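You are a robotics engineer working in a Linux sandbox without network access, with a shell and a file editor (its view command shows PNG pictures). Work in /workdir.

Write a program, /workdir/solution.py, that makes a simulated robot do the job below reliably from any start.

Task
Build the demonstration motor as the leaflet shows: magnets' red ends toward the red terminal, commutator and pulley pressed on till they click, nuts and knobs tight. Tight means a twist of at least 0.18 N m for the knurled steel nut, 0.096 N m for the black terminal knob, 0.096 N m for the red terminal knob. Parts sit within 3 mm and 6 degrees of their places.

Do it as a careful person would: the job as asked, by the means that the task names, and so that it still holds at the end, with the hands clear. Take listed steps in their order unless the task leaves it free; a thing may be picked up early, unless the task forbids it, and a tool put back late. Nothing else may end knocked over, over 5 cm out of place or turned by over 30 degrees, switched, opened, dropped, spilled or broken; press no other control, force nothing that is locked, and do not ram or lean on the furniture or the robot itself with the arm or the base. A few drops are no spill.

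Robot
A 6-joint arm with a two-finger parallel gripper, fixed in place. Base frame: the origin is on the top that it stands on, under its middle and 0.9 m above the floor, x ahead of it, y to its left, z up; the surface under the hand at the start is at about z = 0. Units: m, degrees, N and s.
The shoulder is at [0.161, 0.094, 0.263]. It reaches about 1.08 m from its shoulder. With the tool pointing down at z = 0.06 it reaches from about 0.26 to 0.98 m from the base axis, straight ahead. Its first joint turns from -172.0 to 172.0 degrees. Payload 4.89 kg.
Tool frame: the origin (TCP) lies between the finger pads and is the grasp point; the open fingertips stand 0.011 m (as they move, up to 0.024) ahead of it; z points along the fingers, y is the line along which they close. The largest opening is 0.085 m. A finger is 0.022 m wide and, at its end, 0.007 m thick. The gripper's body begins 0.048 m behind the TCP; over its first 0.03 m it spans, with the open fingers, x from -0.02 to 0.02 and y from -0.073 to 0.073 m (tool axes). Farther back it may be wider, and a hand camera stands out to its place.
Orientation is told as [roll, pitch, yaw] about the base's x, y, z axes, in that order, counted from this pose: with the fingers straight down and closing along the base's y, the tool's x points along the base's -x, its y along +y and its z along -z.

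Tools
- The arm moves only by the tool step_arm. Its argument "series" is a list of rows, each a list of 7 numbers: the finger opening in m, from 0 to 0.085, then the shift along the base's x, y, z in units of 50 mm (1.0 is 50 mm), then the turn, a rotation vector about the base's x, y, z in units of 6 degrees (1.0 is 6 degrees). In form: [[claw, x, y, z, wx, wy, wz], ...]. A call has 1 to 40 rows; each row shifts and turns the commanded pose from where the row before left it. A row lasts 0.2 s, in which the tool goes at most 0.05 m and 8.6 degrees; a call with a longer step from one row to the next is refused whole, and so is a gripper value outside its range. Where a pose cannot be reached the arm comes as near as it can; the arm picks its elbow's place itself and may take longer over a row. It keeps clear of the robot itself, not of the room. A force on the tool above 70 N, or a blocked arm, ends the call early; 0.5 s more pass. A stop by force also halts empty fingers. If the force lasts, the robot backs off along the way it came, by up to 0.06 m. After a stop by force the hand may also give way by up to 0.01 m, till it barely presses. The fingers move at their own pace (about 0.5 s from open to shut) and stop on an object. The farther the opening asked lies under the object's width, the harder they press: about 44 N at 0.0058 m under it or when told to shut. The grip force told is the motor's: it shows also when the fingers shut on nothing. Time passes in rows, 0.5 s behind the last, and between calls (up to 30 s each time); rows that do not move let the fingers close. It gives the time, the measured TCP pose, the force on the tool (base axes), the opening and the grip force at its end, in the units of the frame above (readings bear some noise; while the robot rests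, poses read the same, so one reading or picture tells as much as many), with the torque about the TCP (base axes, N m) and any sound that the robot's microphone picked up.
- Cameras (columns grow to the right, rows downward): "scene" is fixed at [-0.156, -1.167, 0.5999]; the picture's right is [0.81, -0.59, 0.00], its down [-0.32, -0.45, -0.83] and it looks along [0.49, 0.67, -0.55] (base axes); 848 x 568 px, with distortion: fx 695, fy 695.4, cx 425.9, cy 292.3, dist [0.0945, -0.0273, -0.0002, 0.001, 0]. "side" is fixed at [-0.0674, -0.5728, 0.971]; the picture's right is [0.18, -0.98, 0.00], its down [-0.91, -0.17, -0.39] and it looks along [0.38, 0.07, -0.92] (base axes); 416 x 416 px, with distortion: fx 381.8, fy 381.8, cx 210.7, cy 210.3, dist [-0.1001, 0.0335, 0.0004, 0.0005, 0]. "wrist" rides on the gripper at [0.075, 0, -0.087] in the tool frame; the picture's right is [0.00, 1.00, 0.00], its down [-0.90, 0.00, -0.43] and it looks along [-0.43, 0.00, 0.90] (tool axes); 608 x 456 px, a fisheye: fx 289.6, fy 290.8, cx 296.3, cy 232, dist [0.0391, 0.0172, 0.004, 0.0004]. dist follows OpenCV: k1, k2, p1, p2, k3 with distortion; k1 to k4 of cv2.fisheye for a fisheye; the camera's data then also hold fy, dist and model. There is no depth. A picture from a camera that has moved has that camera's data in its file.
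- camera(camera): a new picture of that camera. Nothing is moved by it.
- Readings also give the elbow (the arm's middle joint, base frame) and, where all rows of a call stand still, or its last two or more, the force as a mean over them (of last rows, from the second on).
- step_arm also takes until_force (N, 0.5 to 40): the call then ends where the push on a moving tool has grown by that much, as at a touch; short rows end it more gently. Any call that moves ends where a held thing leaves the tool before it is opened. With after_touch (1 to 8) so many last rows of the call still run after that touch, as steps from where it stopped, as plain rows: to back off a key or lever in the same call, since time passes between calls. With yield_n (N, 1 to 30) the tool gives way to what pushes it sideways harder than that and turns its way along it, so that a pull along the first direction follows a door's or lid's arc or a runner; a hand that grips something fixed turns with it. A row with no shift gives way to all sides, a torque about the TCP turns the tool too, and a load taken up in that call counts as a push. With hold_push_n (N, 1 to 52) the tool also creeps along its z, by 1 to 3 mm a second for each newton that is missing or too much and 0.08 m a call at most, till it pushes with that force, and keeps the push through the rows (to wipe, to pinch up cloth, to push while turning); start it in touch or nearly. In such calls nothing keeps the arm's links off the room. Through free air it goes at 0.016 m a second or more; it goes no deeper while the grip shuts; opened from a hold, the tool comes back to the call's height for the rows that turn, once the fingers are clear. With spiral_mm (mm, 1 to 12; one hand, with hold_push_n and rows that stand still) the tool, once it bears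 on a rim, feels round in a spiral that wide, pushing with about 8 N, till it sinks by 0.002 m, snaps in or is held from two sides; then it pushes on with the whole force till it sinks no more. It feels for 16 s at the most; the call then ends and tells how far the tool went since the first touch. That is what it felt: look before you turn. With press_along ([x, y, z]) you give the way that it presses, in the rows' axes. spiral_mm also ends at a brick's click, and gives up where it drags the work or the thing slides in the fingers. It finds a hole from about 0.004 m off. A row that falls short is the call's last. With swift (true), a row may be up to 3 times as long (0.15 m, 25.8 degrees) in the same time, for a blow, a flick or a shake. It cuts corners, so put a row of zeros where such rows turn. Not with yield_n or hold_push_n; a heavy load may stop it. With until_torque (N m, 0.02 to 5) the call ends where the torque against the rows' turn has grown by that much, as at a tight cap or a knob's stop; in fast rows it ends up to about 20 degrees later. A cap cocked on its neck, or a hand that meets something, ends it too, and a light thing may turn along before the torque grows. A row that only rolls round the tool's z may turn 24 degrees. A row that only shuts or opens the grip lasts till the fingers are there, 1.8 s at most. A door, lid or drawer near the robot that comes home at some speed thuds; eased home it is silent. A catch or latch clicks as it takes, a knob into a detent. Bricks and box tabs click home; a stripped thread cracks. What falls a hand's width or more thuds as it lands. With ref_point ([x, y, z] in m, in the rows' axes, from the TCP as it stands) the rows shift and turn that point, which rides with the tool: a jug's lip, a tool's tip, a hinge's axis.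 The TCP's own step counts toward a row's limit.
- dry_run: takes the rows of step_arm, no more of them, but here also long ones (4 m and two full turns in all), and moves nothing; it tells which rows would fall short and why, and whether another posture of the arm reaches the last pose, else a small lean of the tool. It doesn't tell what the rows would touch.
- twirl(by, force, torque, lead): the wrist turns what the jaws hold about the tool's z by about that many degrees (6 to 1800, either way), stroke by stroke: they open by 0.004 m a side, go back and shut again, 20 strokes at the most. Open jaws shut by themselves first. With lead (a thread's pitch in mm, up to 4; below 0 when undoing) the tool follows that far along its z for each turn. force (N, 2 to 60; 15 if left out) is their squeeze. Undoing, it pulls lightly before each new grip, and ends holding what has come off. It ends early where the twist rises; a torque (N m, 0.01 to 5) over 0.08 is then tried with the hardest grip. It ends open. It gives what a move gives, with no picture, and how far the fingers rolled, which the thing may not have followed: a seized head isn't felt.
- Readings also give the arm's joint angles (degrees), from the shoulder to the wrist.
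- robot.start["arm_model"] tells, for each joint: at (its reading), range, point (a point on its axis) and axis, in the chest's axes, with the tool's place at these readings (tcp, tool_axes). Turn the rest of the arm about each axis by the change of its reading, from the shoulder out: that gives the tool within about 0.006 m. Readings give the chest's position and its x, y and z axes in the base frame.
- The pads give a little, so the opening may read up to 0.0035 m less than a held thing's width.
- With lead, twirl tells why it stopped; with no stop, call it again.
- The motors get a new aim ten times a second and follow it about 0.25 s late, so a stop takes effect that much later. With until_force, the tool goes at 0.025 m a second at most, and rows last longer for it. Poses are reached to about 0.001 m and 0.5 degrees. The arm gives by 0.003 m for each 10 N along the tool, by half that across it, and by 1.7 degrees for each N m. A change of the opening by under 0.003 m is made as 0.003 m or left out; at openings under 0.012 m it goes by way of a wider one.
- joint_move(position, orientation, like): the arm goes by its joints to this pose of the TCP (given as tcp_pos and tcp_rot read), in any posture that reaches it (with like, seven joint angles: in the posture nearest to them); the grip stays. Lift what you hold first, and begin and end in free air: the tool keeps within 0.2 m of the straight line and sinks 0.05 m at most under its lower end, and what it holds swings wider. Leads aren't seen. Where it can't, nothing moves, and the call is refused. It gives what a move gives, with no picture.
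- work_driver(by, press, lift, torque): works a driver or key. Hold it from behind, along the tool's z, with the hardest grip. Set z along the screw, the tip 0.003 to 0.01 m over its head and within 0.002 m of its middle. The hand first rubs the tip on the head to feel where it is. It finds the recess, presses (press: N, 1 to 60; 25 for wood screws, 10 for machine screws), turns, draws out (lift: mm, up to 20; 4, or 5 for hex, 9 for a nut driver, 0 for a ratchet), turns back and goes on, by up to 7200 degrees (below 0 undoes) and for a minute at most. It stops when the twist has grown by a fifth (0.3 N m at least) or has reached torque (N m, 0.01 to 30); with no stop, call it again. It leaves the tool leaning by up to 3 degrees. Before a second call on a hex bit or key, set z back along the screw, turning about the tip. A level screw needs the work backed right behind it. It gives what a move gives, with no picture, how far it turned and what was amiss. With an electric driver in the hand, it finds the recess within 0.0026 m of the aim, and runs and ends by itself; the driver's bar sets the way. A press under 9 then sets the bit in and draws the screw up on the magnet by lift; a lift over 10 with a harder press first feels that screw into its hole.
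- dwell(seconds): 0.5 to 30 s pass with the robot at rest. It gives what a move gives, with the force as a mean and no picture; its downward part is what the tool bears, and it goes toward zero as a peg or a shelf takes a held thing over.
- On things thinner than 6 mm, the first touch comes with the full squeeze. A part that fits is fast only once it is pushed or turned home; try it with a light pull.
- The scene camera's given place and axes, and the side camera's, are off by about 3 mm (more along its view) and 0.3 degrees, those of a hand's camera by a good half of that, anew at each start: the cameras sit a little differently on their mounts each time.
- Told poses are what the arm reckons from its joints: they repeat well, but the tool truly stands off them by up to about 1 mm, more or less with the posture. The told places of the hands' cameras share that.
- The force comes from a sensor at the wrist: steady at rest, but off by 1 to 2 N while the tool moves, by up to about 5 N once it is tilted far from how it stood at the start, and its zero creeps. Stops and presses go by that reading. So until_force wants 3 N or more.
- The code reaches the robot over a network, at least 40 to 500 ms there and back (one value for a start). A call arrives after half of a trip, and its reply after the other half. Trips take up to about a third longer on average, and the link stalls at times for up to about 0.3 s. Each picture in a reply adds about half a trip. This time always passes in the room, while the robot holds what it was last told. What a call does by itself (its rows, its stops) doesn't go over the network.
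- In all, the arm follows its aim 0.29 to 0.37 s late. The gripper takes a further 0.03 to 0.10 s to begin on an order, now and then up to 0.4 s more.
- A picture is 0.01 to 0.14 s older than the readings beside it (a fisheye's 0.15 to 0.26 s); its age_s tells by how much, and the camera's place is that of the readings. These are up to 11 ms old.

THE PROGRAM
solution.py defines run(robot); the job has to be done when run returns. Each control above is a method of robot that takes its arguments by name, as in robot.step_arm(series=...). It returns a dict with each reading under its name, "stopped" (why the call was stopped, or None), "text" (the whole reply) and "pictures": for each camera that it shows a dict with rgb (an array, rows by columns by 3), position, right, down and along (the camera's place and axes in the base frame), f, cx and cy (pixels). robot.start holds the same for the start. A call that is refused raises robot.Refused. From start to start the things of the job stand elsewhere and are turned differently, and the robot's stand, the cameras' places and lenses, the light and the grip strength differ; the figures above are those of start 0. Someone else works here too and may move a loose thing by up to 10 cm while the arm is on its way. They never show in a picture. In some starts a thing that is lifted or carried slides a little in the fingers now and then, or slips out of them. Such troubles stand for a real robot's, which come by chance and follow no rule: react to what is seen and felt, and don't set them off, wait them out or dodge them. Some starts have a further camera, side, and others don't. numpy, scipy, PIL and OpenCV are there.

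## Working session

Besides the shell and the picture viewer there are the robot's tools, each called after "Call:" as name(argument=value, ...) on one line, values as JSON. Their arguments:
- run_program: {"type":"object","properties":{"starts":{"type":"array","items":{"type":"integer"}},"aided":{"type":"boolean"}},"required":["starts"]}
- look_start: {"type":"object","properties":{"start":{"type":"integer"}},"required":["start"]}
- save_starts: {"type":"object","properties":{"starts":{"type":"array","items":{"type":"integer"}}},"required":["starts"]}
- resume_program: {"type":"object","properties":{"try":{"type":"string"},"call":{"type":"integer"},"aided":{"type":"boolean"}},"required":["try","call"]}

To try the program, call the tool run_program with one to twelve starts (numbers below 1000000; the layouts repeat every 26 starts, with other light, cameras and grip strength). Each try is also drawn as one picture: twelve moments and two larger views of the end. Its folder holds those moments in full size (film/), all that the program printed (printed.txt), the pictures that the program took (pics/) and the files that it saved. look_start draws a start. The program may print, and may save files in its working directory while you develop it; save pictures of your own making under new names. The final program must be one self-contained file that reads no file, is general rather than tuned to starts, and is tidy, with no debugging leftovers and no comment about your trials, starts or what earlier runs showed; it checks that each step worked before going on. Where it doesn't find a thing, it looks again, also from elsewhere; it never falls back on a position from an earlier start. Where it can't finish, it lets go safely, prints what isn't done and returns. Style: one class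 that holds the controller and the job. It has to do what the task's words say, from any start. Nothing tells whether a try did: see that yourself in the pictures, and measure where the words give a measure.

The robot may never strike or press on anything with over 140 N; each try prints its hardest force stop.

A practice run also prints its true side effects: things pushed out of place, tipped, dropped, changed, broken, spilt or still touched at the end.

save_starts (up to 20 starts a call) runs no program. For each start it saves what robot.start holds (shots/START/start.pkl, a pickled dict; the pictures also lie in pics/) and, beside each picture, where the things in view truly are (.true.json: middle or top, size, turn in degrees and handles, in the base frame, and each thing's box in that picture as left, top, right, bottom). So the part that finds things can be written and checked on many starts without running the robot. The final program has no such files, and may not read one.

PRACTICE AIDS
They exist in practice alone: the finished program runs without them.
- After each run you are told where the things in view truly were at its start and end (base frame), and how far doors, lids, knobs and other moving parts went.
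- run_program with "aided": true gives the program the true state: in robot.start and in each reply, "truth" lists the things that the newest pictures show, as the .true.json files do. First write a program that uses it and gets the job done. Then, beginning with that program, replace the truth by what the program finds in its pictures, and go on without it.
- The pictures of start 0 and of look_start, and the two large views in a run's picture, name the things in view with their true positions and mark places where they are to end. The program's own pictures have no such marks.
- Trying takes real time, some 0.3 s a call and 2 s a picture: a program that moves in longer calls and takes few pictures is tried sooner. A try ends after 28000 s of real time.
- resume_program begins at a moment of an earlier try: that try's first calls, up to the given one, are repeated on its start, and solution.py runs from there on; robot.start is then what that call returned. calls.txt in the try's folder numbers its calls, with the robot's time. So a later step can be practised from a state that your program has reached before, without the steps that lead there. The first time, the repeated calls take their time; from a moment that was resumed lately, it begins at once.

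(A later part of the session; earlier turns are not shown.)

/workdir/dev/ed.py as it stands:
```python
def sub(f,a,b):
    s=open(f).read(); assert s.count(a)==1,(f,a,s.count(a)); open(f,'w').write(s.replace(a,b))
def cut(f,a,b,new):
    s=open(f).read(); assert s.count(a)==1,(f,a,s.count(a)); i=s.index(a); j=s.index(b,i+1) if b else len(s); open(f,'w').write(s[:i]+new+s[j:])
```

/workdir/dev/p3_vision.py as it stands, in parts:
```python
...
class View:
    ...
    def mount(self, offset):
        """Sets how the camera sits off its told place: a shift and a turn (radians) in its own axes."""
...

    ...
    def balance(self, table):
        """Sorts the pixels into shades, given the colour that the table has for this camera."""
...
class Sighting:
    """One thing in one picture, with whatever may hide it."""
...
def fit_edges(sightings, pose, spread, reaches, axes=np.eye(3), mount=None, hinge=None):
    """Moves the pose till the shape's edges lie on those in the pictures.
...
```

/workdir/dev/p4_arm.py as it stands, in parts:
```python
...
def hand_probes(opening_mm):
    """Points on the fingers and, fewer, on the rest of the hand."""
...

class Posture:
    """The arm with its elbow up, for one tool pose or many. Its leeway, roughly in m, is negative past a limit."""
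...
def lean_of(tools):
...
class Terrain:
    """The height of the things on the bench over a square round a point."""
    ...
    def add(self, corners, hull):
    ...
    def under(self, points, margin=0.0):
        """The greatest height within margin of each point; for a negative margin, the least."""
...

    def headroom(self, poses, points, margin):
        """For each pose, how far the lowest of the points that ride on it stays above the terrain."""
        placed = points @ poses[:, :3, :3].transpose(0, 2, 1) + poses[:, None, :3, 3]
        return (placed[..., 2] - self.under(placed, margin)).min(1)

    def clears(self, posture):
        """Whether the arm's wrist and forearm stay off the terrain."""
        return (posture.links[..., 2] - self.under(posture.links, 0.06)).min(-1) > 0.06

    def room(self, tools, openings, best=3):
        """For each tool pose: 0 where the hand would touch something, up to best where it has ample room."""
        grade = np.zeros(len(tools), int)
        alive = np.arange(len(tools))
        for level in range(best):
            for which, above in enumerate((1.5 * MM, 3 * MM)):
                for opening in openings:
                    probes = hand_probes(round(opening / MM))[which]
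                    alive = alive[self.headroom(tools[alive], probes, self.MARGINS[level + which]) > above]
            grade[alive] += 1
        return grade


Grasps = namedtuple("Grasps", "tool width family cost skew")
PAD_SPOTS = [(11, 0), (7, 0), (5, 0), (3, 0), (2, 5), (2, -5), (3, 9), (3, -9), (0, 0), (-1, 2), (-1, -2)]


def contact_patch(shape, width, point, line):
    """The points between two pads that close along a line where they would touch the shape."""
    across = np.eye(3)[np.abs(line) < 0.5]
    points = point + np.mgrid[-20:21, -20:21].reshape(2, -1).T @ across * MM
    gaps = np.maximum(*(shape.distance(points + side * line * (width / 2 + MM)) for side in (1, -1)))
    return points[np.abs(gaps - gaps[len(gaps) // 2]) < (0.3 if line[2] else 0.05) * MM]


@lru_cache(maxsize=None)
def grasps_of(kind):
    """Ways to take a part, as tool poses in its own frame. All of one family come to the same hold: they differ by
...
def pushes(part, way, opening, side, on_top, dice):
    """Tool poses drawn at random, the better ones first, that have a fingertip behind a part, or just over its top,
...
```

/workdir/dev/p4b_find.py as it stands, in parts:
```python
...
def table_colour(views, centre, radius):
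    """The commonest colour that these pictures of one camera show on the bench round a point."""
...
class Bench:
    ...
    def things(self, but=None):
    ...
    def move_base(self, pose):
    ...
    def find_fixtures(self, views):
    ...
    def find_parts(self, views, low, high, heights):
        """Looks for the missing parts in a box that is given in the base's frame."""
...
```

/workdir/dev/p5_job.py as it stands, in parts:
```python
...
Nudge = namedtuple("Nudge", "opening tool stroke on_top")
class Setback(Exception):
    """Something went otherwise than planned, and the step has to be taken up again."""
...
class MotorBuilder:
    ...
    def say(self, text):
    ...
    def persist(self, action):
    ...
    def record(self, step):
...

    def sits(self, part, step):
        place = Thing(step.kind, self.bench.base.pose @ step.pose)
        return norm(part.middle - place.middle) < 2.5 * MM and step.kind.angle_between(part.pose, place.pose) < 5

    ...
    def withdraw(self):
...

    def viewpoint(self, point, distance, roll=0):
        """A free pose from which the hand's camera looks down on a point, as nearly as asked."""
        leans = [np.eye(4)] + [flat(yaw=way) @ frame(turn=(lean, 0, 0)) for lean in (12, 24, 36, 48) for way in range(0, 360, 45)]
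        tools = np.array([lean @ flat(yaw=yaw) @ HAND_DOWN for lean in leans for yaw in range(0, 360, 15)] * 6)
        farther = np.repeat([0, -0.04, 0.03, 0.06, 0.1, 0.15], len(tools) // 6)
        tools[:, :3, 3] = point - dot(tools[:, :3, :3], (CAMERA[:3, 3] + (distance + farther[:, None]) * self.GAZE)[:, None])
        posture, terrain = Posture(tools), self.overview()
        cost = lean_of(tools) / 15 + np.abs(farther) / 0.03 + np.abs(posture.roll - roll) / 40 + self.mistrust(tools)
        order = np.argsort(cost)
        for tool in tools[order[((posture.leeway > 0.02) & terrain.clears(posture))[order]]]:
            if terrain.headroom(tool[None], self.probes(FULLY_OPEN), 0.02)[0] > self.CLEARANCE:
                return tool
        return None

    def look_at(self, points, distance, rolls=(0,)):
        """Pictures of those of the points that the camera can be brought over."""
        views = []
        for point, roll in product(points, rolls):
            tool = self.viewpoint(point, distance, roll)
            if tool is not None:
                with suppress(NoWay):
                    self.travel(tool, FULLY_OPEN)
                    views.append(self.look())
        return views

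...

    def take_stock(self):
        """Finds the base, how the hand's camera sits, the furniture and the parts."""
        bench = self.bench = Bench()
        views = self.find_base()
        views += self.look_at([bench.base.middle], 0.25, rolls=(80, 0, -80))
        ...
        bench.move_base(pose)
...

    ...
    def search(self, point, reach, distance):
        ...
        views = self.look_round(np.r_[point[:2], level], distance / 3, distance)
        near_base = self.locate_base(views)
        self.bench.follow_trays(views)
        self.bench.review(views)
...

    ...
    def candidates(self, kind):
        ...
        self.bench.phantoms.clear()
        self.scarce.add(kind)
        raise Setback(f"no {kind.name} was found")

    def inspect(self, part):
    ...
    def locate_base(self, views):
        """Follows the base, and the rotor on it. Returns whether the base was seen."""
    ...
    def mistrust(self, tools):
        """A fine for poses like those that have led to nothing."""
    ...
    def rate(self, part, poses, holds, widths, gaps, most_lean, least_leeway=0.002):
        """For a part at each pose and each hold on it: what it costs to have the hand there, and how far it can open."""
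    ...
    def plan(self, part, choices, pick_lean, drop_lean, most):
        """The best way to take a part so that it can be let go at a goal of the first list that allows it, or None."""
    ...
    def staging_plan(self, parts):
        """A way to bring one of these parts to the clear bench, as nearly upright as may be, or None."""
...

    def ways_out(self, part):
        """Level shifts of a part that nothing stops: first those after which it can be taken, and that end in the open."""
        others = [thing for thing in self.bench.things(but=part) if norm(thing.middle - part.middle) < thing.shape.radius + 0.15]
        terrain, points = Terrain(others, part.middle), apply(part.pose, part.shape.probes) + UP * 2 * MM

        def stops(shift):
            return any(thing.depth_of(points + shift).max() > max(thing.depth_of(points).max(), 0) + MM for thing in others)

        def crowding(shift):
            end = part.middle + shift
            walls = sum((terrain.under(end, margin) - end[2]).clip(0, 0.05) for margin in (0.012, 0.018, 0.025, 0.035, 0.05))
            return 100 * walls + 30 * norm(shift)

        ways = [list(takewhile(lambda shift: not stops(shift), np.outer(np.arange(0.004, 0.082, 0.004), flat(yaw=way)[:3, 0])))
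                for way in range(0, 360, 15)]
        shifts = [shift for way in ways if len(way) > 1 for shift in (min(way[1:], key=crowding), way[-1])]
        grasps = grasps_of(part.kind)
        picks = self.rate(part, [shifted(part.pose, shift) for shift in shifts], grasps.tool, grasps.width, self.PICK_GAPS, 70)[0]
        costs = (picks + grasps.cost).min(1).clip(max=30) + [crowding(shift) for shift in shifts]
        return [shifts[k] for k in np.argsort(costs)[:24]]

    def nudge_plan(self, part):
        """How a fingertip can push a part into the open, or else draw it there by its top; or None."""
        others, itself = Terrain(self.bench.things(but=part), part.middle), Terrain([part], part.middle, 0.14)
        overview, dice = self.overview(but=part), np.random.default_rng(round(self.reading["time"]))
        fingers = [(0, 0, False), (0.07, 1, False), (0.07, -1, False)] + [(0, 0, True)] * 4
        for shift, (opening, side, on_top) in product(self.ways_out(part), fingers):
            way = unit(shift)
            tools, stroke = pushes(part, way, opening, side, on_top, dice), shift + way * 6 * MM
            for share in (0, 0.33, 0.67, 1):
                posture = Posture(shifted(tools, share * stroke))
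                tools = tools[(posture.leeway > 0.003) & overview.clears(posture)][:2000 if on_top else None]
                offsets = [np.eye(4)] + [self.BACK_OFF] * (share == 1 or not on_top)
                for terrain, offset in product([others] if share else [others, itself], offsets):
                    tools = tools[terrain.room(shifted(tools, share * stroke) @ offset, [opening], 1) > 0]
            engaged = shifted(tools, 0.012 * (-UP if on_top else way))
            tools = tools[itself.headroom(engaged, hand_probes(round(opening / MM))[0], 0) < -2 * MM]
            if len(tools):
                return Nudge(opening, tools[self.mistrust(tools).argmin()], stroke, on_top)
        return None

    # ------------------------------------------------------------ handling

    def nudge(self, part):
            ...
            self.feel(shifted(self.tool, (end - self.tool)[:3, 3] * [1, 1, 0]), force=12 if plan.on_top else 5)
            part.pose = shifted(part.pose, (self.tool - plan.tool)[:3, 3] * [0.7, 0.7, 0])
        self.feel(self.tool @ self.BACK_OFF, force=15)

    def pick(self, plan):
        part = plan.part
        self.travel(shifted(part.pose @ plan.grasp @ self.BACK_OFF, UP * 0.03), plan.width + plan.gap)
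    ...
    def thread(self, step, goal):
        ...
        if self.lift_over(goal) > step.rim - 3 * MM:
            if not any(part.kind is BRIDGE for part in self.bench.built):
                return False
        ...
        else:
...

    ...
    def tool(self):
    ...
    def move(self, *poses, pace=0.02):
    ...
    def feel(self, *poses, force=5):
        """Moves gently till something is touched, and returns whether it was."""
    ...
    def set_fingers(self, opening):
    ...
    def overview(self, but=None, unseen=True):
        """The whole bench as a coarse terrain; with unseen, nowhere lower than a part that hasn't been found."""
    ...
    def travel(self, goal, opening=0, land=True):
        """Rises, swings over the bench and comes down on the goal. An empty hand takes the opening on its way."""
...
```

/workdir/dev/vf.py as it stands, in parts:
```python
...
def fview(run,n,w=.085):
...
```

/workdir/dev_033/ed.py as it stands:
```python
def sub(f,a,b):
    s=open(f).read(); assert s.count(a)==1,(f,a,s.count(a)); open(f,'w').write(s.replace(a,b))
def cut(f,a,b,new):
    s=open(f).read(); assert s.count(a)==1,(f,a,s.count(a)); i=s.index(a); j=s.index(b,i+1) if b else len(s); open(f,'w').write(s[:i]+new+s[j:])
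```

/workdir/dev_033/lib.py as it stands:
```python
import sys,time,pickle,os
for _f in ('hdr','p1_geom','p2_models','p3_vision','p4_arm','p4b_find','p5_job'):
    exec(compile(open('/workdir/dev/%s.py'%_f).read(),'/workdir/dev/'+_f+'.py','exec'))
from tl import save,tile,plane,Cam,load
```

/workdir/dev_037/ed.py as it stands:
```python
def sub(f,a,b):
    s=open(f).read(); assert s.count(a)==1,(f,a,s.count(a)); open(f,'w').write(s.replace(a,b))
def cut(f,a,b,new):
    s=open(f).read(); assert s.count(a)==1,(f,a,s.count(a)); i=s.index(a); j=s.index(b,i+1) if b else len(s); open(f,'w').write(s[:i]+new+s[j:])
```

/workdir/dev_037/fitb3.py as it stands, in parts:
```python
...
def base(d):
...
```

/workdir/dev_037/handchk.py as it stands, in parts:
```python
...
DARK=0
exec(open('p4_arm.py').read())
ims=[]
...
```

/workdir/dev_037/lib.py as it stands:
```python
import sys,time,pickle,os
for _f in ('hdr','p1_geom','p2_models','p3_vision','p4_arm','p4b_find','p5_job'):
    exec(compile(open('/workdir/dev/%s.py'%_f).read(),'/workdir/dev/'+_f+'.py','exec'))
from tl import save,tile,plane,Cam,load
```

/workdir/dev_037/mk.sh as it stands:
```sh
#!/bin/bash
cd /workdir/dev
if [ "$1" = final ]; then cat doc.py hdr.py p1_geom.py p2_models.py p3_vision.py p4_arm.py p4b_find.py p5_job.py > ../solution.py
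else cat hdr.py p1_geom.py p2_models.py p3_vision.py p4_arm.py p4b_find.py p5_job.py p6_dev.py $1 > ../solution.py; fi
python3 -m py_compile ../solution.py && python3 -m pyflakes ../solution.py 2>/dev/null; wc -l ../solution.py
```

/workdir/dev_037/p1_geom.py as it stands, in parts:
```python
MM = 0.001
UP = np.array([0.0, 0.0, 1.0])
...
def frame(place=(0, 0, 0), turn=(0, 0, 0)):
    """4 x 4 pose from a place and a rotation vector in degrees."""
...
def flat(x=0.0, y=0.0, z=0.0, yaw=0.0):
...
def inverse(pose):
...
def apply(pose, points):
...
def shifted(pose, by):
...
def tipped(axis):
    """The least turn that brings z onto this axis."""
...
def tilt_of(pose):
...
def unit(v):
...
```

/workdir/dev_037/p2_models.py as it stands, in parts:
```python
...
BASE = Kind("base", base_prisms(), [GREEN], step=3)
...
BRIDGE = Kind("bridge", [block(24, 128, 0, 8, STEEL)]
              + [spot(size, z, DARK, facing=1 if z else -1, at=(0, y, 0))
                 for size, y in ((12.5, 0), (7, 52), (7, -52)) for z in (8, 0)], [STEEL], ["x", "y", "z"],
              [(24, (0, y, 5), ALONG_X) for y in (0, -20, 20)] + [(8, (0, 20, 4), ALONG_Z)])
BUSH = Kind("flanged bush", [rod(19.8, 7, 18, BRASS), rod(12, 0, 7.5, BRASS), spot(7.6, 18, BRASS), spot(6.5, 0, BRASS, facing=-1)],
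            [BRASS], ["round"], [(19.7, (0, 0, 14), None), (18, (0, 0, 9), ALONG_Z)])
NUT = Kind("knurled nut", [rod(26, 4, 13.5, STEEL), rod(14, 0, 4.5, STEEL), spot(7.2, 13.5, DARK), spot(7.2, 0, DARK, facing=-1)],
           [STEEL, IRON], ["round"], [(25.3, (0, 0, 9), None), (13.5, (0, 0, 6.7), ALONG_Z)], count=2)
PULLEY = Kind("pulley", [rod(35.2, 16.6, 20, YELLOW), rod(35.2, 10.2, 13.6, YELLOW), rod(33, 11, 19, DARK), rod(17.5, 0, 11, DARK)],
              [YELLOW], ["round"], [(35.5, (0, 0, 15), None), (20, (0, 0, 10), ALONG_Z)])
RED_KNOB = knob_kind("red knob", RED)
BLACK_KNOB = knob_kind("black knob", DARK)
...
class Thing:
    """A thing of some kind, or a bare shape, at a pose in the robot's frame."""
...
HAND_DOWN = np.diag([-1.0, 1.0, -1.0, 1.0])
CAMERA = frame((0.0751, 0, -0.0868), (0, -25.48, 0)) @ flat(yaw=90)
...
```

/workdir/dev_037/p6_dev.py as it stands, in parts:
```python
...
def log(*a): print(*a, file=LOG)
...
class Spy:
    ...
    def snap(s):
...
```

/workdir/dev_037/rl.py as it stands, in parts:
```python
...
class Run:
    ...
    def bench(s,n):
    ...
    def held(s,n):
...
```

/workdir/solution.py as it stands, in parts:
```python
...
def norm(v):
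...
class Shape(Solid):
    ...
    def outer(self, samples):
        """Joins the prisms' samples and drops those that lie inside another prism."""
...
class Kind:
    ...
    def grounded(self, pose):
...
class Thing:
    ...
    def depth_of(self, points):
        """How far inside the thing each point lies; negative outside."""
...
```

View /tmp/v.png

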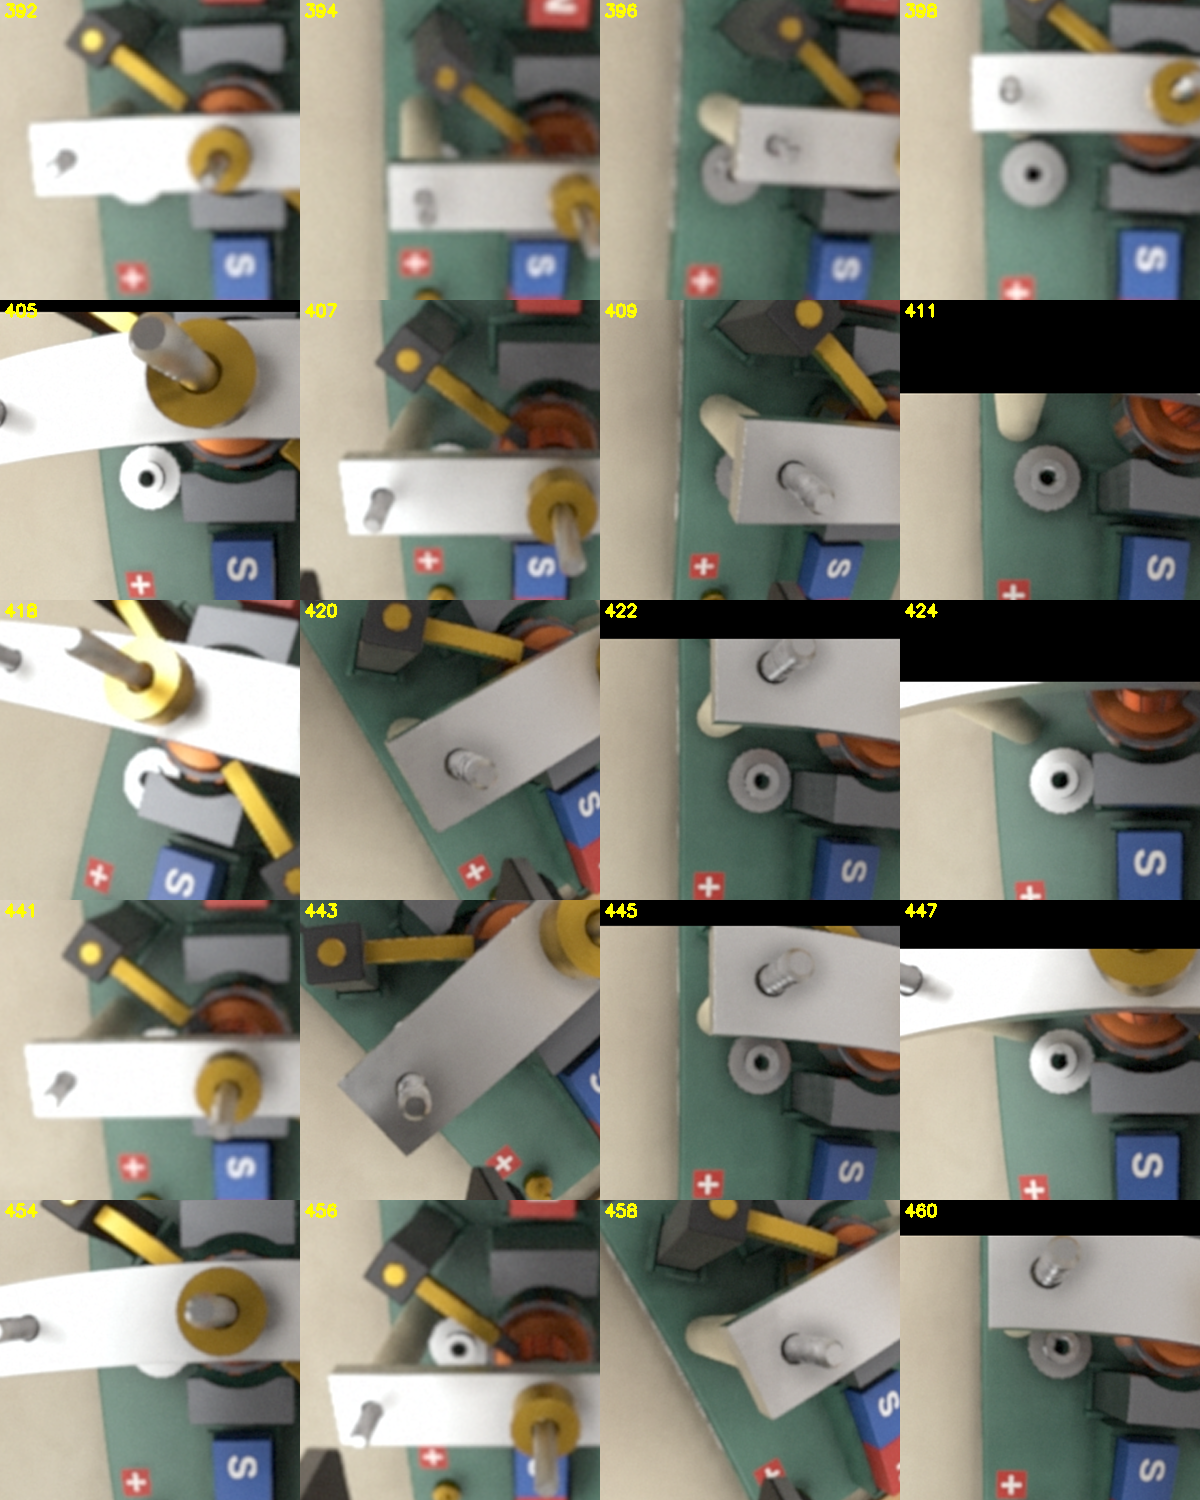

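```bash
cd /workdir/dev; cat tdrop.py; cat > t34.py <<'E'
from vf import *
np.set_printoptions(precision=1,suppress=True,linewidth=200)
RUN='039_start206'
def scene():
    V=[fview(RUN,n) for n in (392,394,396,398)]
    table=table_colour([fview(RUN,n) for n in (2,5,7)],np.array([.64,-.31,0]),.4)
    class R: Refused=KeyError
    r=R(); T=V[-1].tool; r.start=dict(tcp_pos=T[:3,3],tcp_rot=Rotation.from_matrix((T@HAND_DOWN)[:3,:3]).as_euler('xyz',degrees=True),width=.085,time=736); M=MotorBuilder(r); M.table=table
    b=M.bench; b.base=Thing(BASE,flat(.641,-.3123,0,-45))
    W=[fview(RUN,n) for n in (2,5,7,10,12,15)]
    for v in V+W: v.balance(table)
    b.move_base(fit_edges([Sighting(b.base,v) for v in W],b.base.pose,(4,4,0,0,0,2),(6,4,3,2,2,1.5),mount=M.mount))
    b.find_fixtures(W)
    for s in M.steps[:14]:
        M.record(s); s.part.pose=shifted(s.part.pose,-UP*s.thread)
    for k,p in ((PULLEY,(-.1,.15)),(RED_KNOB,(.05,.15)),(BLACK_KNOB,(.336,.18))): b.loose.append(Thing(k,b.base.pose@flat(*p)))
    return M,table
def views(M,ns):
    V=[fview(RUN,n) for n in ns]
    for v in V: v.mount(M.mount); v.balance(M.table)
    return V
def inb(M,p): return apply(inverse(M.bench.base.pose),p)*1000
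if __name__=='__main__':
  M,table=scene(); b=M.bench
  for ns in ((392,394,396,398),(405,407,409,411),(418,420,422,424),(427,429,431,433),(441,443,445,447),(454,456,458,460)):
    V=views(M,ns); M.locate_base(V); n=len(b.loose)
    b.find_parts(V,np.array([.02,-.04])-.03,np.array([.02,-.04])+.03,np.arange(0.008,0.16,0.009))
    for t in b.loose[n:]: print(ns,t.kind.name,inb(M,t.middle),'tilt %.0f score %.2f'%(tilt_of(t.pose),t.score))
    del b.loose[n:]
  part=Thing(NUT,b.base.pose@flat(.023,-.041,.0335)@frame(turn=(180,0,0))); b.loose.append(part)
  t0=time.time(); print([ (b.base.pose[:3,:3].T@s*1000)[:2].round().tolist() for s in M.ways_out(part)],time.time()-t0)
  p=M.nudge_plan(part); print(p.opening,p.on_top,lean_of(p.tool),inb(M,p.tool[:3,3]),b.base.pose[:3,:3].T@p.stroke*1000,time.time()-t0)
E
timeout 400 python3 t34.py
```

```text
from rl import *
def cases(run,seed,per):
    r=Run(run); dice=np.random.default_rng(seed); out=[]
    for k,st in enumerate(leaflet_steps()):
        if 'second' in st.name and st.kind is not BRUSH or st.name=='first brush holder' or st.kind is RED_KNOB: continue
        for _ in range(per):
            M=r.M(16); b=M.bench; b.loose=[]
            for s in M.steps[:k]: M.record(s); s.part.pose=shifted(s.part.pose,-UP*s.thread)
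            kind=st.kind
            def free(P):
                p=apply(P,kind.shape.probes); q=apply(inverse(b.base.pose),apply(P,kind.weight))
                return all(t.depth_of(p).max()<0 and (Thing(kind,P).depth_of(apply(t.pose,t.shape.faces['point'])).max()<0) for t in [b.base]+b.built) and abs(q[0])<.112 and abs(q[1])<.065
            for _ in range(400):
                rest=kind.rests[dice.integers(len(kind.rests))]
                if kind.shape.high[2]>.06 and abs(rest[2,2])>.9: continue
                P=b.base.pose@flat(dice.uniform(-.11,.11),dice.uniform(-.065,.065),.0203,dice.uniform(0,360))@rest
                if free(P): break
            else: continue
            d=apply(flat(yaw=dice.uniform(0,360)),(.001,0,0))
            for _ in range(dice.integers(0,25)):
                if free(shifted(P,d)): P=shifted(P,d)
            out.append((run,k,P))
    return out
def setup(run,k,P):
    M=Run(run).M(16); b=M.bench
    for s in M.steps[:k+1]:
        b.loose.remove(next(t for t in b.loose if t.kind is s.kind)) if any(t.kind is s.kind for t in b.loose) else 0
    for s in M.steps[:k]: M.record(s); s.part.pose=shifted(s.part.pose,-UP*s.thread)
    part=Thing(M.steps[k].kind,P); b.loose.append(part); return M,part
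if __name__=='__main__':
    C=cases(sys.argv[1],int(sys.argv[2]),int(sys.argv[3])); res=[]
    for run,k,P in C:
        M,part=setup(run,k,P); t0=time.time(); p=M.staging_plan([part]); res.append((run,k,P,p and p.cost))
    pickle.dump(res,open('/tmp/drop_%s.pkl'%sys.argv[1],'wb'))
    for k in sorted({c[1] for c in res}): print(leaflet_steps()[k].name,[c[3] and round(c[3]) for c in res if c[1]==k])
(392, 394, 396, 398) knurled nut [ 24.3 -46.2  26.3] tilt 0 score 0.84
(405, 407, 409, 411) knurled nut [ 25.3 -40.4  26.8] tilt 180 score 0.76
(418, 420, 422, 424) knurled nut [ 26.2 -34.7  27.1] tilt 180 score 0.76
(427, 429, 431, 433) knurled nut [ 26.5 -34.6  27.1] tilt 180 score 0.76
(441, 443, 445, 447) knurled nut [ 18.7 -34.9  27.1] tilt 180 score 0.72
(454, 456, 458, 460) knurled nut [ 16.  -36.   27.1] tilt 63 score 0.46
[[32.0, -56.0], [-0.0, -76.0], [17.0, -66.0], [20.0, -77.0], [40.0, -69.0], [-0.0, -80.0], [56.0, -57.0], [56.0, -57.0], [69.0, -40.0], [45.0, -26.0], [54.0, -15.0], [35.0, -9.0], [44.0, -0.0], [52.0, -0.0], [43.0, 11.0], [50.0, 13.0], [9.0, 8.0], [9.0, 8.0], [10.0, 6.0], [10.0, 6.0], [4.0, 7.0], [6.0, 10.0], [-4.0, 7.0], [-2.0, -8.0]] 35.544551849365234
0 False 60.4081614544797 [ 41.8 -69.6  46.7] [-6.9 12.2  0. ] 93.88446187973022
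```

```bash
cd /workdir/dev; cat > t35.py <<'E'
from t34 import *
M,table=scene(); b=M.bench
print([(t.kind.name,inb(M,t.middle)) for t in b.fixtures])
for pos in ((.0243,-.0462),(.026,-.035),(.012,-.035)):
  part=Thing(NUT,b.base.pose@flat(*pos,.0335)@frame(turn=(180,0,0))); b.loose.append(part)
  others, itself = Terrain(M.bench.things(but=part), part.middle), Terrain([part], part.middle, 0.14); overview=M.overview(but=part); dice=np.random.default_rng(0)
  print('ways',len(M.ways_out(part)) if 0 else '')
  for sh in ((32,-56),(30,-20)):
    shift=b.base.pose[:3,:3]@np.r_[sh,0]*MM; way=unit(shift); t0=time.time()
    tools,stroke=pushes(part,way,0,0,True,dice),shift+way*6*MM
    posture=Posture(tools); ok=(posture.leeway>.003)&overview.clears(posture); idx=np.flatnonzero(ok); line='%s %s reach %d'%(pos,sh,ok.sum())
    idx=idx[:20000]
    r=others.room(tools[idx],[0],1)>0; idx=idx[r]; line+=' others %d first ranks %s leans %s'%(len(idx),idx[:5],lean_of(tools[idx[:5]]))
    if len(idx):
        r=itself.room(tools[idx],[0],1)>0; idx=idx[r]; line+=' itself %d'%len(idx)
        for share in (.33,.67,1):
            T=shifted(tools[idx],share*stroke); P=Posture(T); idx=idx[(P.leeway>.003)&overview.clears(P)&(others.room(T,[0],1)>0)]; line+=' %d'%len(idx)
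    print(line,'%.1fs'%(time.time()-t0))
  b.loose.remove(part)
E
timeout 400 python3 t35.py
```

```text
[('pedestal', array([-630.8, -241.6,   52. ])), ('tray', array([-211.7,   34.9,   12.6])), ('tray with holders', array([203.8,  32.3,  14.5])), ('rack', array([-377.8,   29.9,   21. ])), ('leaflet', array([-14.2, 281.8, 129.9]))]
ways 
(0.0243, -0.0462) (32, -56) reach 41365 others 2 first ranks [20389 21336] leans [50.  51.5] itself 1 1 1 1 1.5s
(0.0243, -0.0462) (30, -20) reach 41144 others 0 first ranks [] leans [] 0.7s
ways 
(0.026, -0.035) (32, -56) reach 41082 others 3 first ranks [18055 20806 20980] leans [51.8 50.3 38.5] itself 1 1 1 1 0.7s
(0.026, -0.035) (30, -20) reach 40897 others 1 first ranks [19715] leans [51.7] itself 0 0 0 0 1.3s
ways 
(0.012, -0.035) (32, -56) reach 41802 others 0 first ranks [] leans [] 0.7s
(0.012, -0.035) (30, -20) reach 41587 others 0 first ranks [] leans [] 1.0s
```

```bash
cd /workdir; cp solution.py dev_037/final_038.py; rm -rf dev_039; cp -r dev dev_039; cd dev; python3 - <<'E'
from ed import sub,cut
f='p4_arm.py'
sub(f,'''    def headroom(self, poses, points, margin):
        """For each pose, how far the lowest of the points that ride on it stays above the terrain."""
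        placed = points @ poses[:, :3, :3].transpose(0, 2, 1) + poses[:, None, :3, 3]
        return (placed[..., 2] - self.under(placed, margin)).min(1)
''','''    def gaps(self, points, margin):
        return points[..., 2] - self.under(points, margin)

    def headroom(self, poses, points, margin):
        """For each pose, how far the lowest of the points that ride on it stays above the terrain."""
        return self.gaps(points @ poses[:, :3, :3].transpose(0, 2, 1) + poses[:, None, :3, 3], margin).min(1)
''')
sub(f,"return (posture.links[..., 2] - self.under(posture.links, 0.06)).min(-1) > 0.06","return self.gaps(posture.links, 0.06).min(-1) > 0.06")
sub(f,'''        return grade


Grasps =''','''        return grade


class Underpass(Terrain):
    """A terrain that also has room under the motor's bridge, for a hand that comes in from the side."""

    ROOF = 0.095

    def __init__(self, things, centre):
        super().__init__(things, centre)
        self.ground = Terrain([thing for thing in things if apply(thing.pose, thing.shape.points)[:, 2].min() < self.ROOF], centre)

    def gaps(self, points, margin):
        return np.maximum(super().gaps(points, margin), np.minimum(self.ground.gaps(points, margin), self.ROOF - points[..., 2]))


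Grasps =''')
f='p5_job.py'
cut(f,"    def ways_out(self, part):","    # ------------------------------------------------------------ handling",'''    def ways_out(self, part):
        """Level shifts of a part that nothing stops and that leave it no more hemmed in than it is: first those
        that end in the open, and after which it can be taken."""
        others = [thing for thing in self.bench.things(but=part) if norm(thing.middle - part.middle) < thing.shape.radius + 0.15]
        terrain, points = Terrain(others, part.middle), apply(part.pose, part.shape.probes) + UP * 2 * MM
        sunk = [max(thing.depth_of(points).max(), 0) for thing in others]

        def free(shift):
            return all(thing.depth_of(points + shift).max() < depth + MM for thing, depth in zip(others, sunk))

        def crowding(shift):
            end = part.middle + shift
            walls = sum((terrain.under(end, margin) - end[2]).clip(0, 0.05) for margin in (0.012, 0.018, 0.025, 0.035, 0.05))
            return 100 * walls + 30 * norm(shift)

        ways = [list(takewhile(free, np.outer(np.arange(0.004, 0.082, 0.004), flat(yaw=way)[:3, 0]))) for way in range(0, 360, 15)]
        shifts = [shift for way in ways if len(way) > 1 for shift in (min(way[1:], key=crowding), way[-1])]
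        grasps, before = grasps_of(part.kind), crowding(np.zeros(3))
        picks = self.rate(part, [shifted(part.pose, shift) for shift in shifts], grasps.tool, grasps.width, self.PICK_GAPS, 70)[0]
        picks, after = (picks + grasps.cost).min(1), np.array([crowding(shift) for shift in shifts])
        return [shifts[k] for k in np.argsort(picks.clip(max=30) + after)[:24] if np.isfinite(picks[k]) or after[k] < before]

    def nudge_plan(self, part):
        """How a fingertip can push a part into the open, or else draw it there by its top; or None."""
        others, itself = self.bench.things(but=part), Terrain([part], part.middle, 0.14)
        from_above, from_aside = Terrain(others, part.middle), Underpass(others, part.middle)
        overview, dice = self.overview(but=part), np.random.default_rng(round(self.reading["time"]))
        fingers = [(0, 0, False), (0.07, 1, False), (0.07, -1, False)] + [(0, 0, True)] * 3
        for shift, (opening, side, on_top) in product(self.ways_out(part), fingers):
            way = unit(shift)
            tools, stroke = pushes(part, way, opening, side, on_top, dice), shift + way * 6 * MM
            for share in (0, 0.2, 0.4, 0.7, 1):
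                posture = Posture(shifted(tools, share * stroke))
                tools = tools[(posture.leeway > 0.003) & overview.clears(posture)][:15000]
                tests = [(from_aside, np.eye(4))] + [(from_above, self.BACK_OFF)] * (share == 1 or not on_top)
                for terrain, offset in tests + [(itself, offset) for _, offset in tests if not share]:
                    tools = tools[terrain.room(shifted(tools, share * stroke) @ offset, [opening], 1) > 0]
            engaged = shifted(tools, 0.012 * (-UP if on_top else way))
            tools = tools[itself.headroom(engaged, hand_probes(round(opening / MM))[0], 0) < -2 * MM]
            if len(tools):
                return Nudge(opening, tools[self.mistrust(tools).argmin()], stroke, on_top)
        return None

''')
sub(f,'''            part.pose = shifted(part.pose, (self.tool - plan.tool)[:3, 3] * [0.7, 0.7, 0])
        self.feel(self.tool @ self.BACK_OFF, force=15)
''','''            part.pose = shifted(part.pose, (self.tool - plan.tool)[:3, 3] * [0.7, 0.7, 0])
            if plan.on_top:
                self.feel(shifted(self.tool, UP * (end - self.tool)[2, 3]), end, force=15)
        self.feel(self.tool @ self.BACK_OFF, force=15)
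''')
E
cat > t36.py <<'E'
from t34 import *
M,table=scene(); b=M.bench
for kind,pos,flip in eval(sys.argv[1]):
  P=kind.grounded(frame(turn=(flip,0,0))); part=Thing(kind,b.base.pose@flat(pos[0]*MM,pos[1]*MM,.0202)@P); b.loose.append(part); t0=time.time(); out='%s %s %d:'%(kind.name,pos,flip)
  for n in range(3):
    q=M.staging_plan([part])
    if q: out+=' plan %.0f'%q.cost; break
    p=M.nudge_plan(part)
    if not p: out+=' NO NUDGE'; break
    sh=p.stroke-unit(p.stroke)*.006; part.pose=shifted(part.pose,sh); M.reading['time']+=10
    out+=' [%s open %.0f lean %.0f by %s]'%("top"*p.on_top,p[0]*1000,lean_of(p[1]),(b.base.pose[:3,:3].T@sh*1000).round()[:2])
  print(out,'%.0fs'%(time.time()-t0),flush=True); b.loose.remove(part)
E
export OMP_NUM_THREADS=1 OPENBLAS_NUM_THREADS=1
(timeout 200 python3 t36.py "[(NUT,(24.3,-46.2),180),(NUT,(12,-34.6),180),(NUT,(0,-29),0)]" > /tmp/a.txt 2>&1 &) ; timeout 200 python3 t36.py "[(NUT,(26,-35),180),(RED_KNOB,(-20,34),0),(BUSH,(5,-32),180)]"; cat /tmp/a.txt
```

```text
knurled nut (26, -35) 180: [top open 0 lean 38 by [ 21. -77.]] plan 8 42s
red knob (-20, 34) 0: [top open 0 lean 41 by [-43.  42.]] plan 1 50s
flanged bush (5, -32) 180: NO NUDGE 56s
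knurled nut (24.3, -46.2) 180: [ open 70 lean 51 by [  0. -68.]] plan 8 51s
knurled nut (12, -34.6) 180: NO NUDGE 44s
knurled nut (0, -29) 0: NO NUDGE 31s
```

```bash
cd /workdir/dev; python3 - <<'E'
from ed import sub,cut
f='p5_job.py'
sub(f,"fingers = [(0, 0, False), (0.07, 1, False), (0.07, -1, False)] + [(0, 0, True)] * 3",
      "fingers = [(opening, side, on_top) for on_top in (False, True) for opening, side in ((0, 0), (0.07, 1), (0.07, -1))]")
sub(f,"overview.clears(posture)][:15000]","overview.clears(posture)]")
E
export OMP_NUM_THREADS=1 OPENBLAS_NUM_THREADS=1
(timeout 280 python3 t36.py "[(NUT,(12,-34.6),180),(NUT,(0,-29),0)]" > /tmp/a.txt 2>&1 &) ; timeout 280 python3 t36.py "[(NUT,(18.7,-34.9),180),(BUSH,(5,-32),180)]"; sleep 20; cat /tmp/a.txt
```

```text
knurled nut (18.7, -34.9) 180: [top open 0 lean 47 by [ 34. -59.]] plan 9 33s
flanged bush (5, -32) 180: [top open 70 lean 62 by [ 57. -56.]] plan 10 35s
knurled nut (12, -34.6) 180: [top open 0 lean 69 by [ 57. -56.]] plan 9 25s
knurled nut (0, -29) 0: NO NUDGE 36s
```

```bash
cd /workdir/dev; python3 - <<'E'
from ed import sub,cut
f='p5_job.py'
sub(f,'''    def viewpoint(self, point, distance, roll=0):
        """A free pose from which the hand's camera looks down on a point, as nearly as asked."""''',
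'''    def viewpoint(self, point, distance, roll=0, side=UP):
        """A free pose from which the hand's camera looks at a point from one side, as nearly as asked."""''')
sub(f,'''        posture, terrain = Posture(tools), self.overview()
        cost = lean_of(tools) / 15 + np.abs(farther) / 0.03''','''        posture, terrain, askew = Posture(tools), self.overview(), lean_of(inverse(tipped(side)) @ tools)
        cost = askew / 15 + np.abs(farther) / 0.03''')
sub(f,"def look_at(self, points, distance, rolls=(0,)):","def look_at(self, points, distance, rolls=(0,), side=UP):")
sub(f,"tool = self.viewpoint(point, distance, roll)\n","tool = self.viewpoint(point, distance, roll, side)\n")
sub(f,'''    def take_stock(self):''','''    def look_under_bridge(self, point):
        """Slanted pictures of the motor's half that a point is in, from where the brush holder leaves it open."""
        base = self.bench.base.pose
        half = base @ flat(yaw=180 * (apply(inverse(base), point)[1] > 0))
        sides = [(half @ flat(yaw=yaw) @ frame(turn=(0, 36, 0)))[:3, 2] for yaw in (-10, -50, -115)]
        return [view for side in sides for view in self.look_at([apply(half, (0, -0.035, 0.03))], 0.17, side=side)]

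    def take_stock(self):''')
sub(f,'''        near_base = self.locate_base(views)
''','''        if self.fitted(BRIDGE) and norm((point - self.bench.base.middle)[:2]) < 0.08:
            views += self.look_under_bridge(point)
        near_base = self.locate_base(views)
''')
sub(f,'''        self.scarce.add(kind)
''','''        self.scarce.add(kind)
        self.lost += [apply(self.bench.base.pose, (0, y, 0.03)) for y in (-0.035, 0.035)]
''')
sub(f,'''            if not any(part.kind is BRIDGE for part in self.bench.built):''','''            if not self.fitted(BRIDGE):''')
sub(f,'''    def sits(self, part, step):''','''    def fitted(self, kind):
        return any(part.kind is kind for part in self.bench.built)

    def sits(self, part, step):''')
E
cat p6_dev.py | sed -n 25,73p | cut -c1-260
cat > x8.py <<'E'
DICE = np.random.default_rng(int(__import__("os").getcwd().split("start")[-1])); DROPPED = set(); T0 = time.time()
_insert = MotorBuilder.insert
def insert(self, step, goal):
    if self.fitted(BUSH) and step.name not in DROPPED:
        DROPPED.add(step.name); s = 1 if DICE.random() < .6 else -1; B = self.bench.base.pose
        at = np.array([s * DICE.uniform(.016, .028) + s * (self.held.shape.high[0] - .004), -s * DICE.uniform(.034, .046)])
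        P = shifted(goal, np.r_[at, .04] - goal[:3, 3]); tool = B @ P @ self.hold
        self.travel(tool, land=False)
        terrain = Terrain(self.bench.things(), B[:3, 3])
        lift = next(h for h in np.arange(0, .2, .004) if terrain.room(shifted(tool, UP * h)[None], (self.width, self.width + .008), 1)[0] > 0)
        self.feel(shifted(tool, UP * lift)); part, self.held = self.held, None
        self.set_fingers(self.width + .008); self.move(shifted(self.tool, UP * .03)); self.lost.append(part.middle)
        raise Setback(f"LET GO {step.name} at {inb(self, part.middle)}")
    return _insert(self, step, goal)
MotorBuilder.insert = insert
_advance = MotorBuilder.advance
def advance(self):
    if time.time() - T0 > 2050: raise TimeoutError
    return _advance(self)
MotorBuilder.advance = advance
MotorBuilder.ATTEMPTS = 5
def run(robot):
    spy = Spy(robot); M = spy.M = MotorBuilder(spy)
    for s in M.steps: s.twist = 0
    M.todo = [s for s in M.steps if s.kind is not PULLEY]
    M.persist(M.take_stock)
    while M.todo:
        try: M.persist(M.advance)
        except Setback as e: M.say("FAILED " + M.todo.pop(0).name)
        except TimeoutError: M.say("harness out of time"); break
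        except Exception: log(traceback.format_exc()); print(traceback.format_exc()[-900:]); break
    M.withdraw(); spy.snap()
E
cat > t37.py <<'E'
from t34 import *
M,table=scene(); b=M.bench
M.look_at=lambda pts,d,rolls=(0,),side=UP:[(M.viewpoint(p,d,0,side),p,side) for p in pts]
for y in (-.03,.03):
    for tool,p,side in M.look_under_bridge(apply(b.base.pose,(0,y,.03))):
        eye=(tool@CAMERA)[:3,3]; print(b.base.pose[:3,:3].T@side*10,b.base.pose[:3,:3].T@(eye-p)*1000,'lean %.0f roll %.0f'%(lean_of(tool),Posture(tool).roll))
E
python3 t37.py; ./mk.sh x8.py
```

```text
            else:
                known = ("time", "tcp_", "force", "torque", "width", "grasp_f", "joint", "elbow", "chest", "mean force")
                extra = [l.replace("the force on the tool changed by as much as was asked; the commanded pose now lies on the row's line, as far along as the tool got", "touch")[:110] for l in r["text"].split("\n") if not l.startswith(known)]
                old = M.reading; M.reading = r; T = M.tool; M.reading = old
                part = " part %s" % inb(M, (T @ inverse(M.hold))[:3, 3]) if M.held else ""
                opts = {a: b for a, b in k.items() if a not in ("series", "press_along")}
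                log("  #%d t%.0f %s %s n%d tcp %s%s F%s Tz%.2f w%.1f j7 %.0f" % (s.n, r["time"], "/".join(who), opts or "", len(k.get("series", [])), inb(M, r["tcp_pos"]), part, np.array(r.get("mean force", r["force"])), r["torque"][2], r["width"] * 1000, r["j
            return r
        return call
def hook(cls, name, after):
    old = getattr(cls, name)
    def wrapper(self, *a, **k):
        t = time.process_time(); before = (self.held.pose.copy() if getattr(self, "held", None) else None, self.bench.base.pose.copy() if getattr(self, "bench", None) and self.bench.base else None)
        r = old(self, *a, **k); after(self, r, a, before, time.process_time() - t); return r
    setattr(cls, name, wrapper)
def _follow(M, r, a, b, dt):
    sg = Sighting(Thing(M.outline, M.held.pose), a[0], M.bench.things(), held=True); R = M.tool[:3, :3].T; m = M.held.shape.middle
    log("   follow snug %.2f slid" % sg.snugness(M.held.pose), R @ (apply(M.held.pose, m) - apply(b[0], m)) * 1000, R @ turn_between(b[0], M.held.pose))
hook(MotorBuilder, "follow", _follow)
hook(MotorBuilder, "locate_base", lambda M, r, a, b, dt: log("   base", r, (M.bench.base.pose - b[1])[:3, 3] * 1000, "%.2f" % (yaw_of(M.bench.base.pose) - yaw_of(b[1])), "like %.2f" % likeness([Sighting(M.bench.base, v, M.bench.things(but=M.bench.base) + [M.he
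hook(MotorBuilder, "locate_rotor", lambda M, r, a, b, dt: log("   rotor top", inb(M, r)))
hook(MotorBuilder, "plan", lambda M, r, a, b, dt: log("   plan", a[0].kind.name, inb(M, a[0].middle), "tilt %.0f" % a[0].kind.tilt(a[0].pose), r and "cost %.1f w%.0f gap %.0f lean %.0f/%.0f leeway %.3f" % (r.cost, r.width * 1000, r.gap * 1000, lean_of(r.part.p
hook(MotorBuilder, "free_stroke", lambda M, r, a, b, dt: log("   stroke", r[1], "roll %.0f" % Posture(r[0]).roll))
def _stock(M, r, a, b, dt): log("   mount", M.mount * 1000, "table", M.table, "base", M.bench.base.pose[:3, 3] * 1000, "%.1f" % yaw_of(M.bench.base.pose), [(t.kind.name, inb(M, t.pose[:3, 3])) for t in M.bench.fixtures], "cpu %.0f" % dt)
hook(MotorBuilder, "take_stock", _stock)
def _identify(B, r, a, b, dt):
    if r.score > .35: log("     guess", a[0].name, (apply(inverse(B.base.pose), r.thing.middle) * 1000).round(), "tilt %.0f score %.2f" % (a[0].tilt(r.thing.pose), r.score))
hook(Bench, "identify", _identify)
hook(Bench, "find_parts", lambda B, r, a, b, dt: log("   find_parts missing", [k.name for k in PARTS if B.missing(k)], "cpu %.0f" % dt))
def _review(B, r, a, b, dt):
    out = []
    for t in B.loose + r:
        sg = clearest([v for v in a[0] if norm(v.eye - t.middle) < .33], t, B.things(but=t), 3, least=.6)
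        if sg and (m := merit(sg, t.pose)) < .5: out.append("%s %.2f%s" % (t.kind.name, m, " GONE" * (t in r)))
    if out: log("   review", out)
hook(Bench, "review", _review)
def _confirms(B, r, a, b, dt):
    sg = clearest(a[1], a[0], B.things(but=a[0]), 3, least=.25); p = fit_edges(sg, a[0].pose, (1, 1, 1, 1, 1, 1), (3, 2, 1.5))
    log("   confirms", a[0].kind.name, r, len(sg), "%.2f" % merit(sg, p), (apply(p, a[0].shape.middle) - a[0].middle) * 1000, "at", (apply(inverse(B.base.pose), a[0].pose[:3, 3]) * 1000))
hook(Bench, "confirms", _confirms)
def _say(M, text):
    text = str(text); log("== t%.0f [%.0f s real, cpu %.0f] %s" % (M.reading["time"], time.time() - M.robot.t0, time.process_time(), text))
    if not text.endswith(": done") and "DROP" not in text and "moving the" not in text: print("%.0f %s" % (M.reading["time"], text))
MotorBuilder.say = _say
def run(robot):
    spy = Spy(robot); M = spy.M = MotorBuilder(spy)
    try: M.build()
    except Exception: log(traceback.format_exc()); print(traceback.format_exc()[-900:])
    spy.snap()
[ 5.8 -1.   8.1] [ 17.  -40.9 164.2] lean 24 roll 6
[ 3.8 -4.5  8.1] [ 38.7 -72.4 148.9] lean 36 roll -14
[-2.5 -5.3  8.1] [-32.6 -90.9 140. ] lean 36 roll -4
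[-5.8  1.   8.1] [-171.5  -10.7  102.4] lean 48 roll -6
[-3.8  4.5  8.1] [-80.4  38.5 144.8] lean 36 roll -54
[2.5 5.3 8.1] [ 44.1  56.8 154.1] lean 36 roll -9
2329 ../solution.py
```

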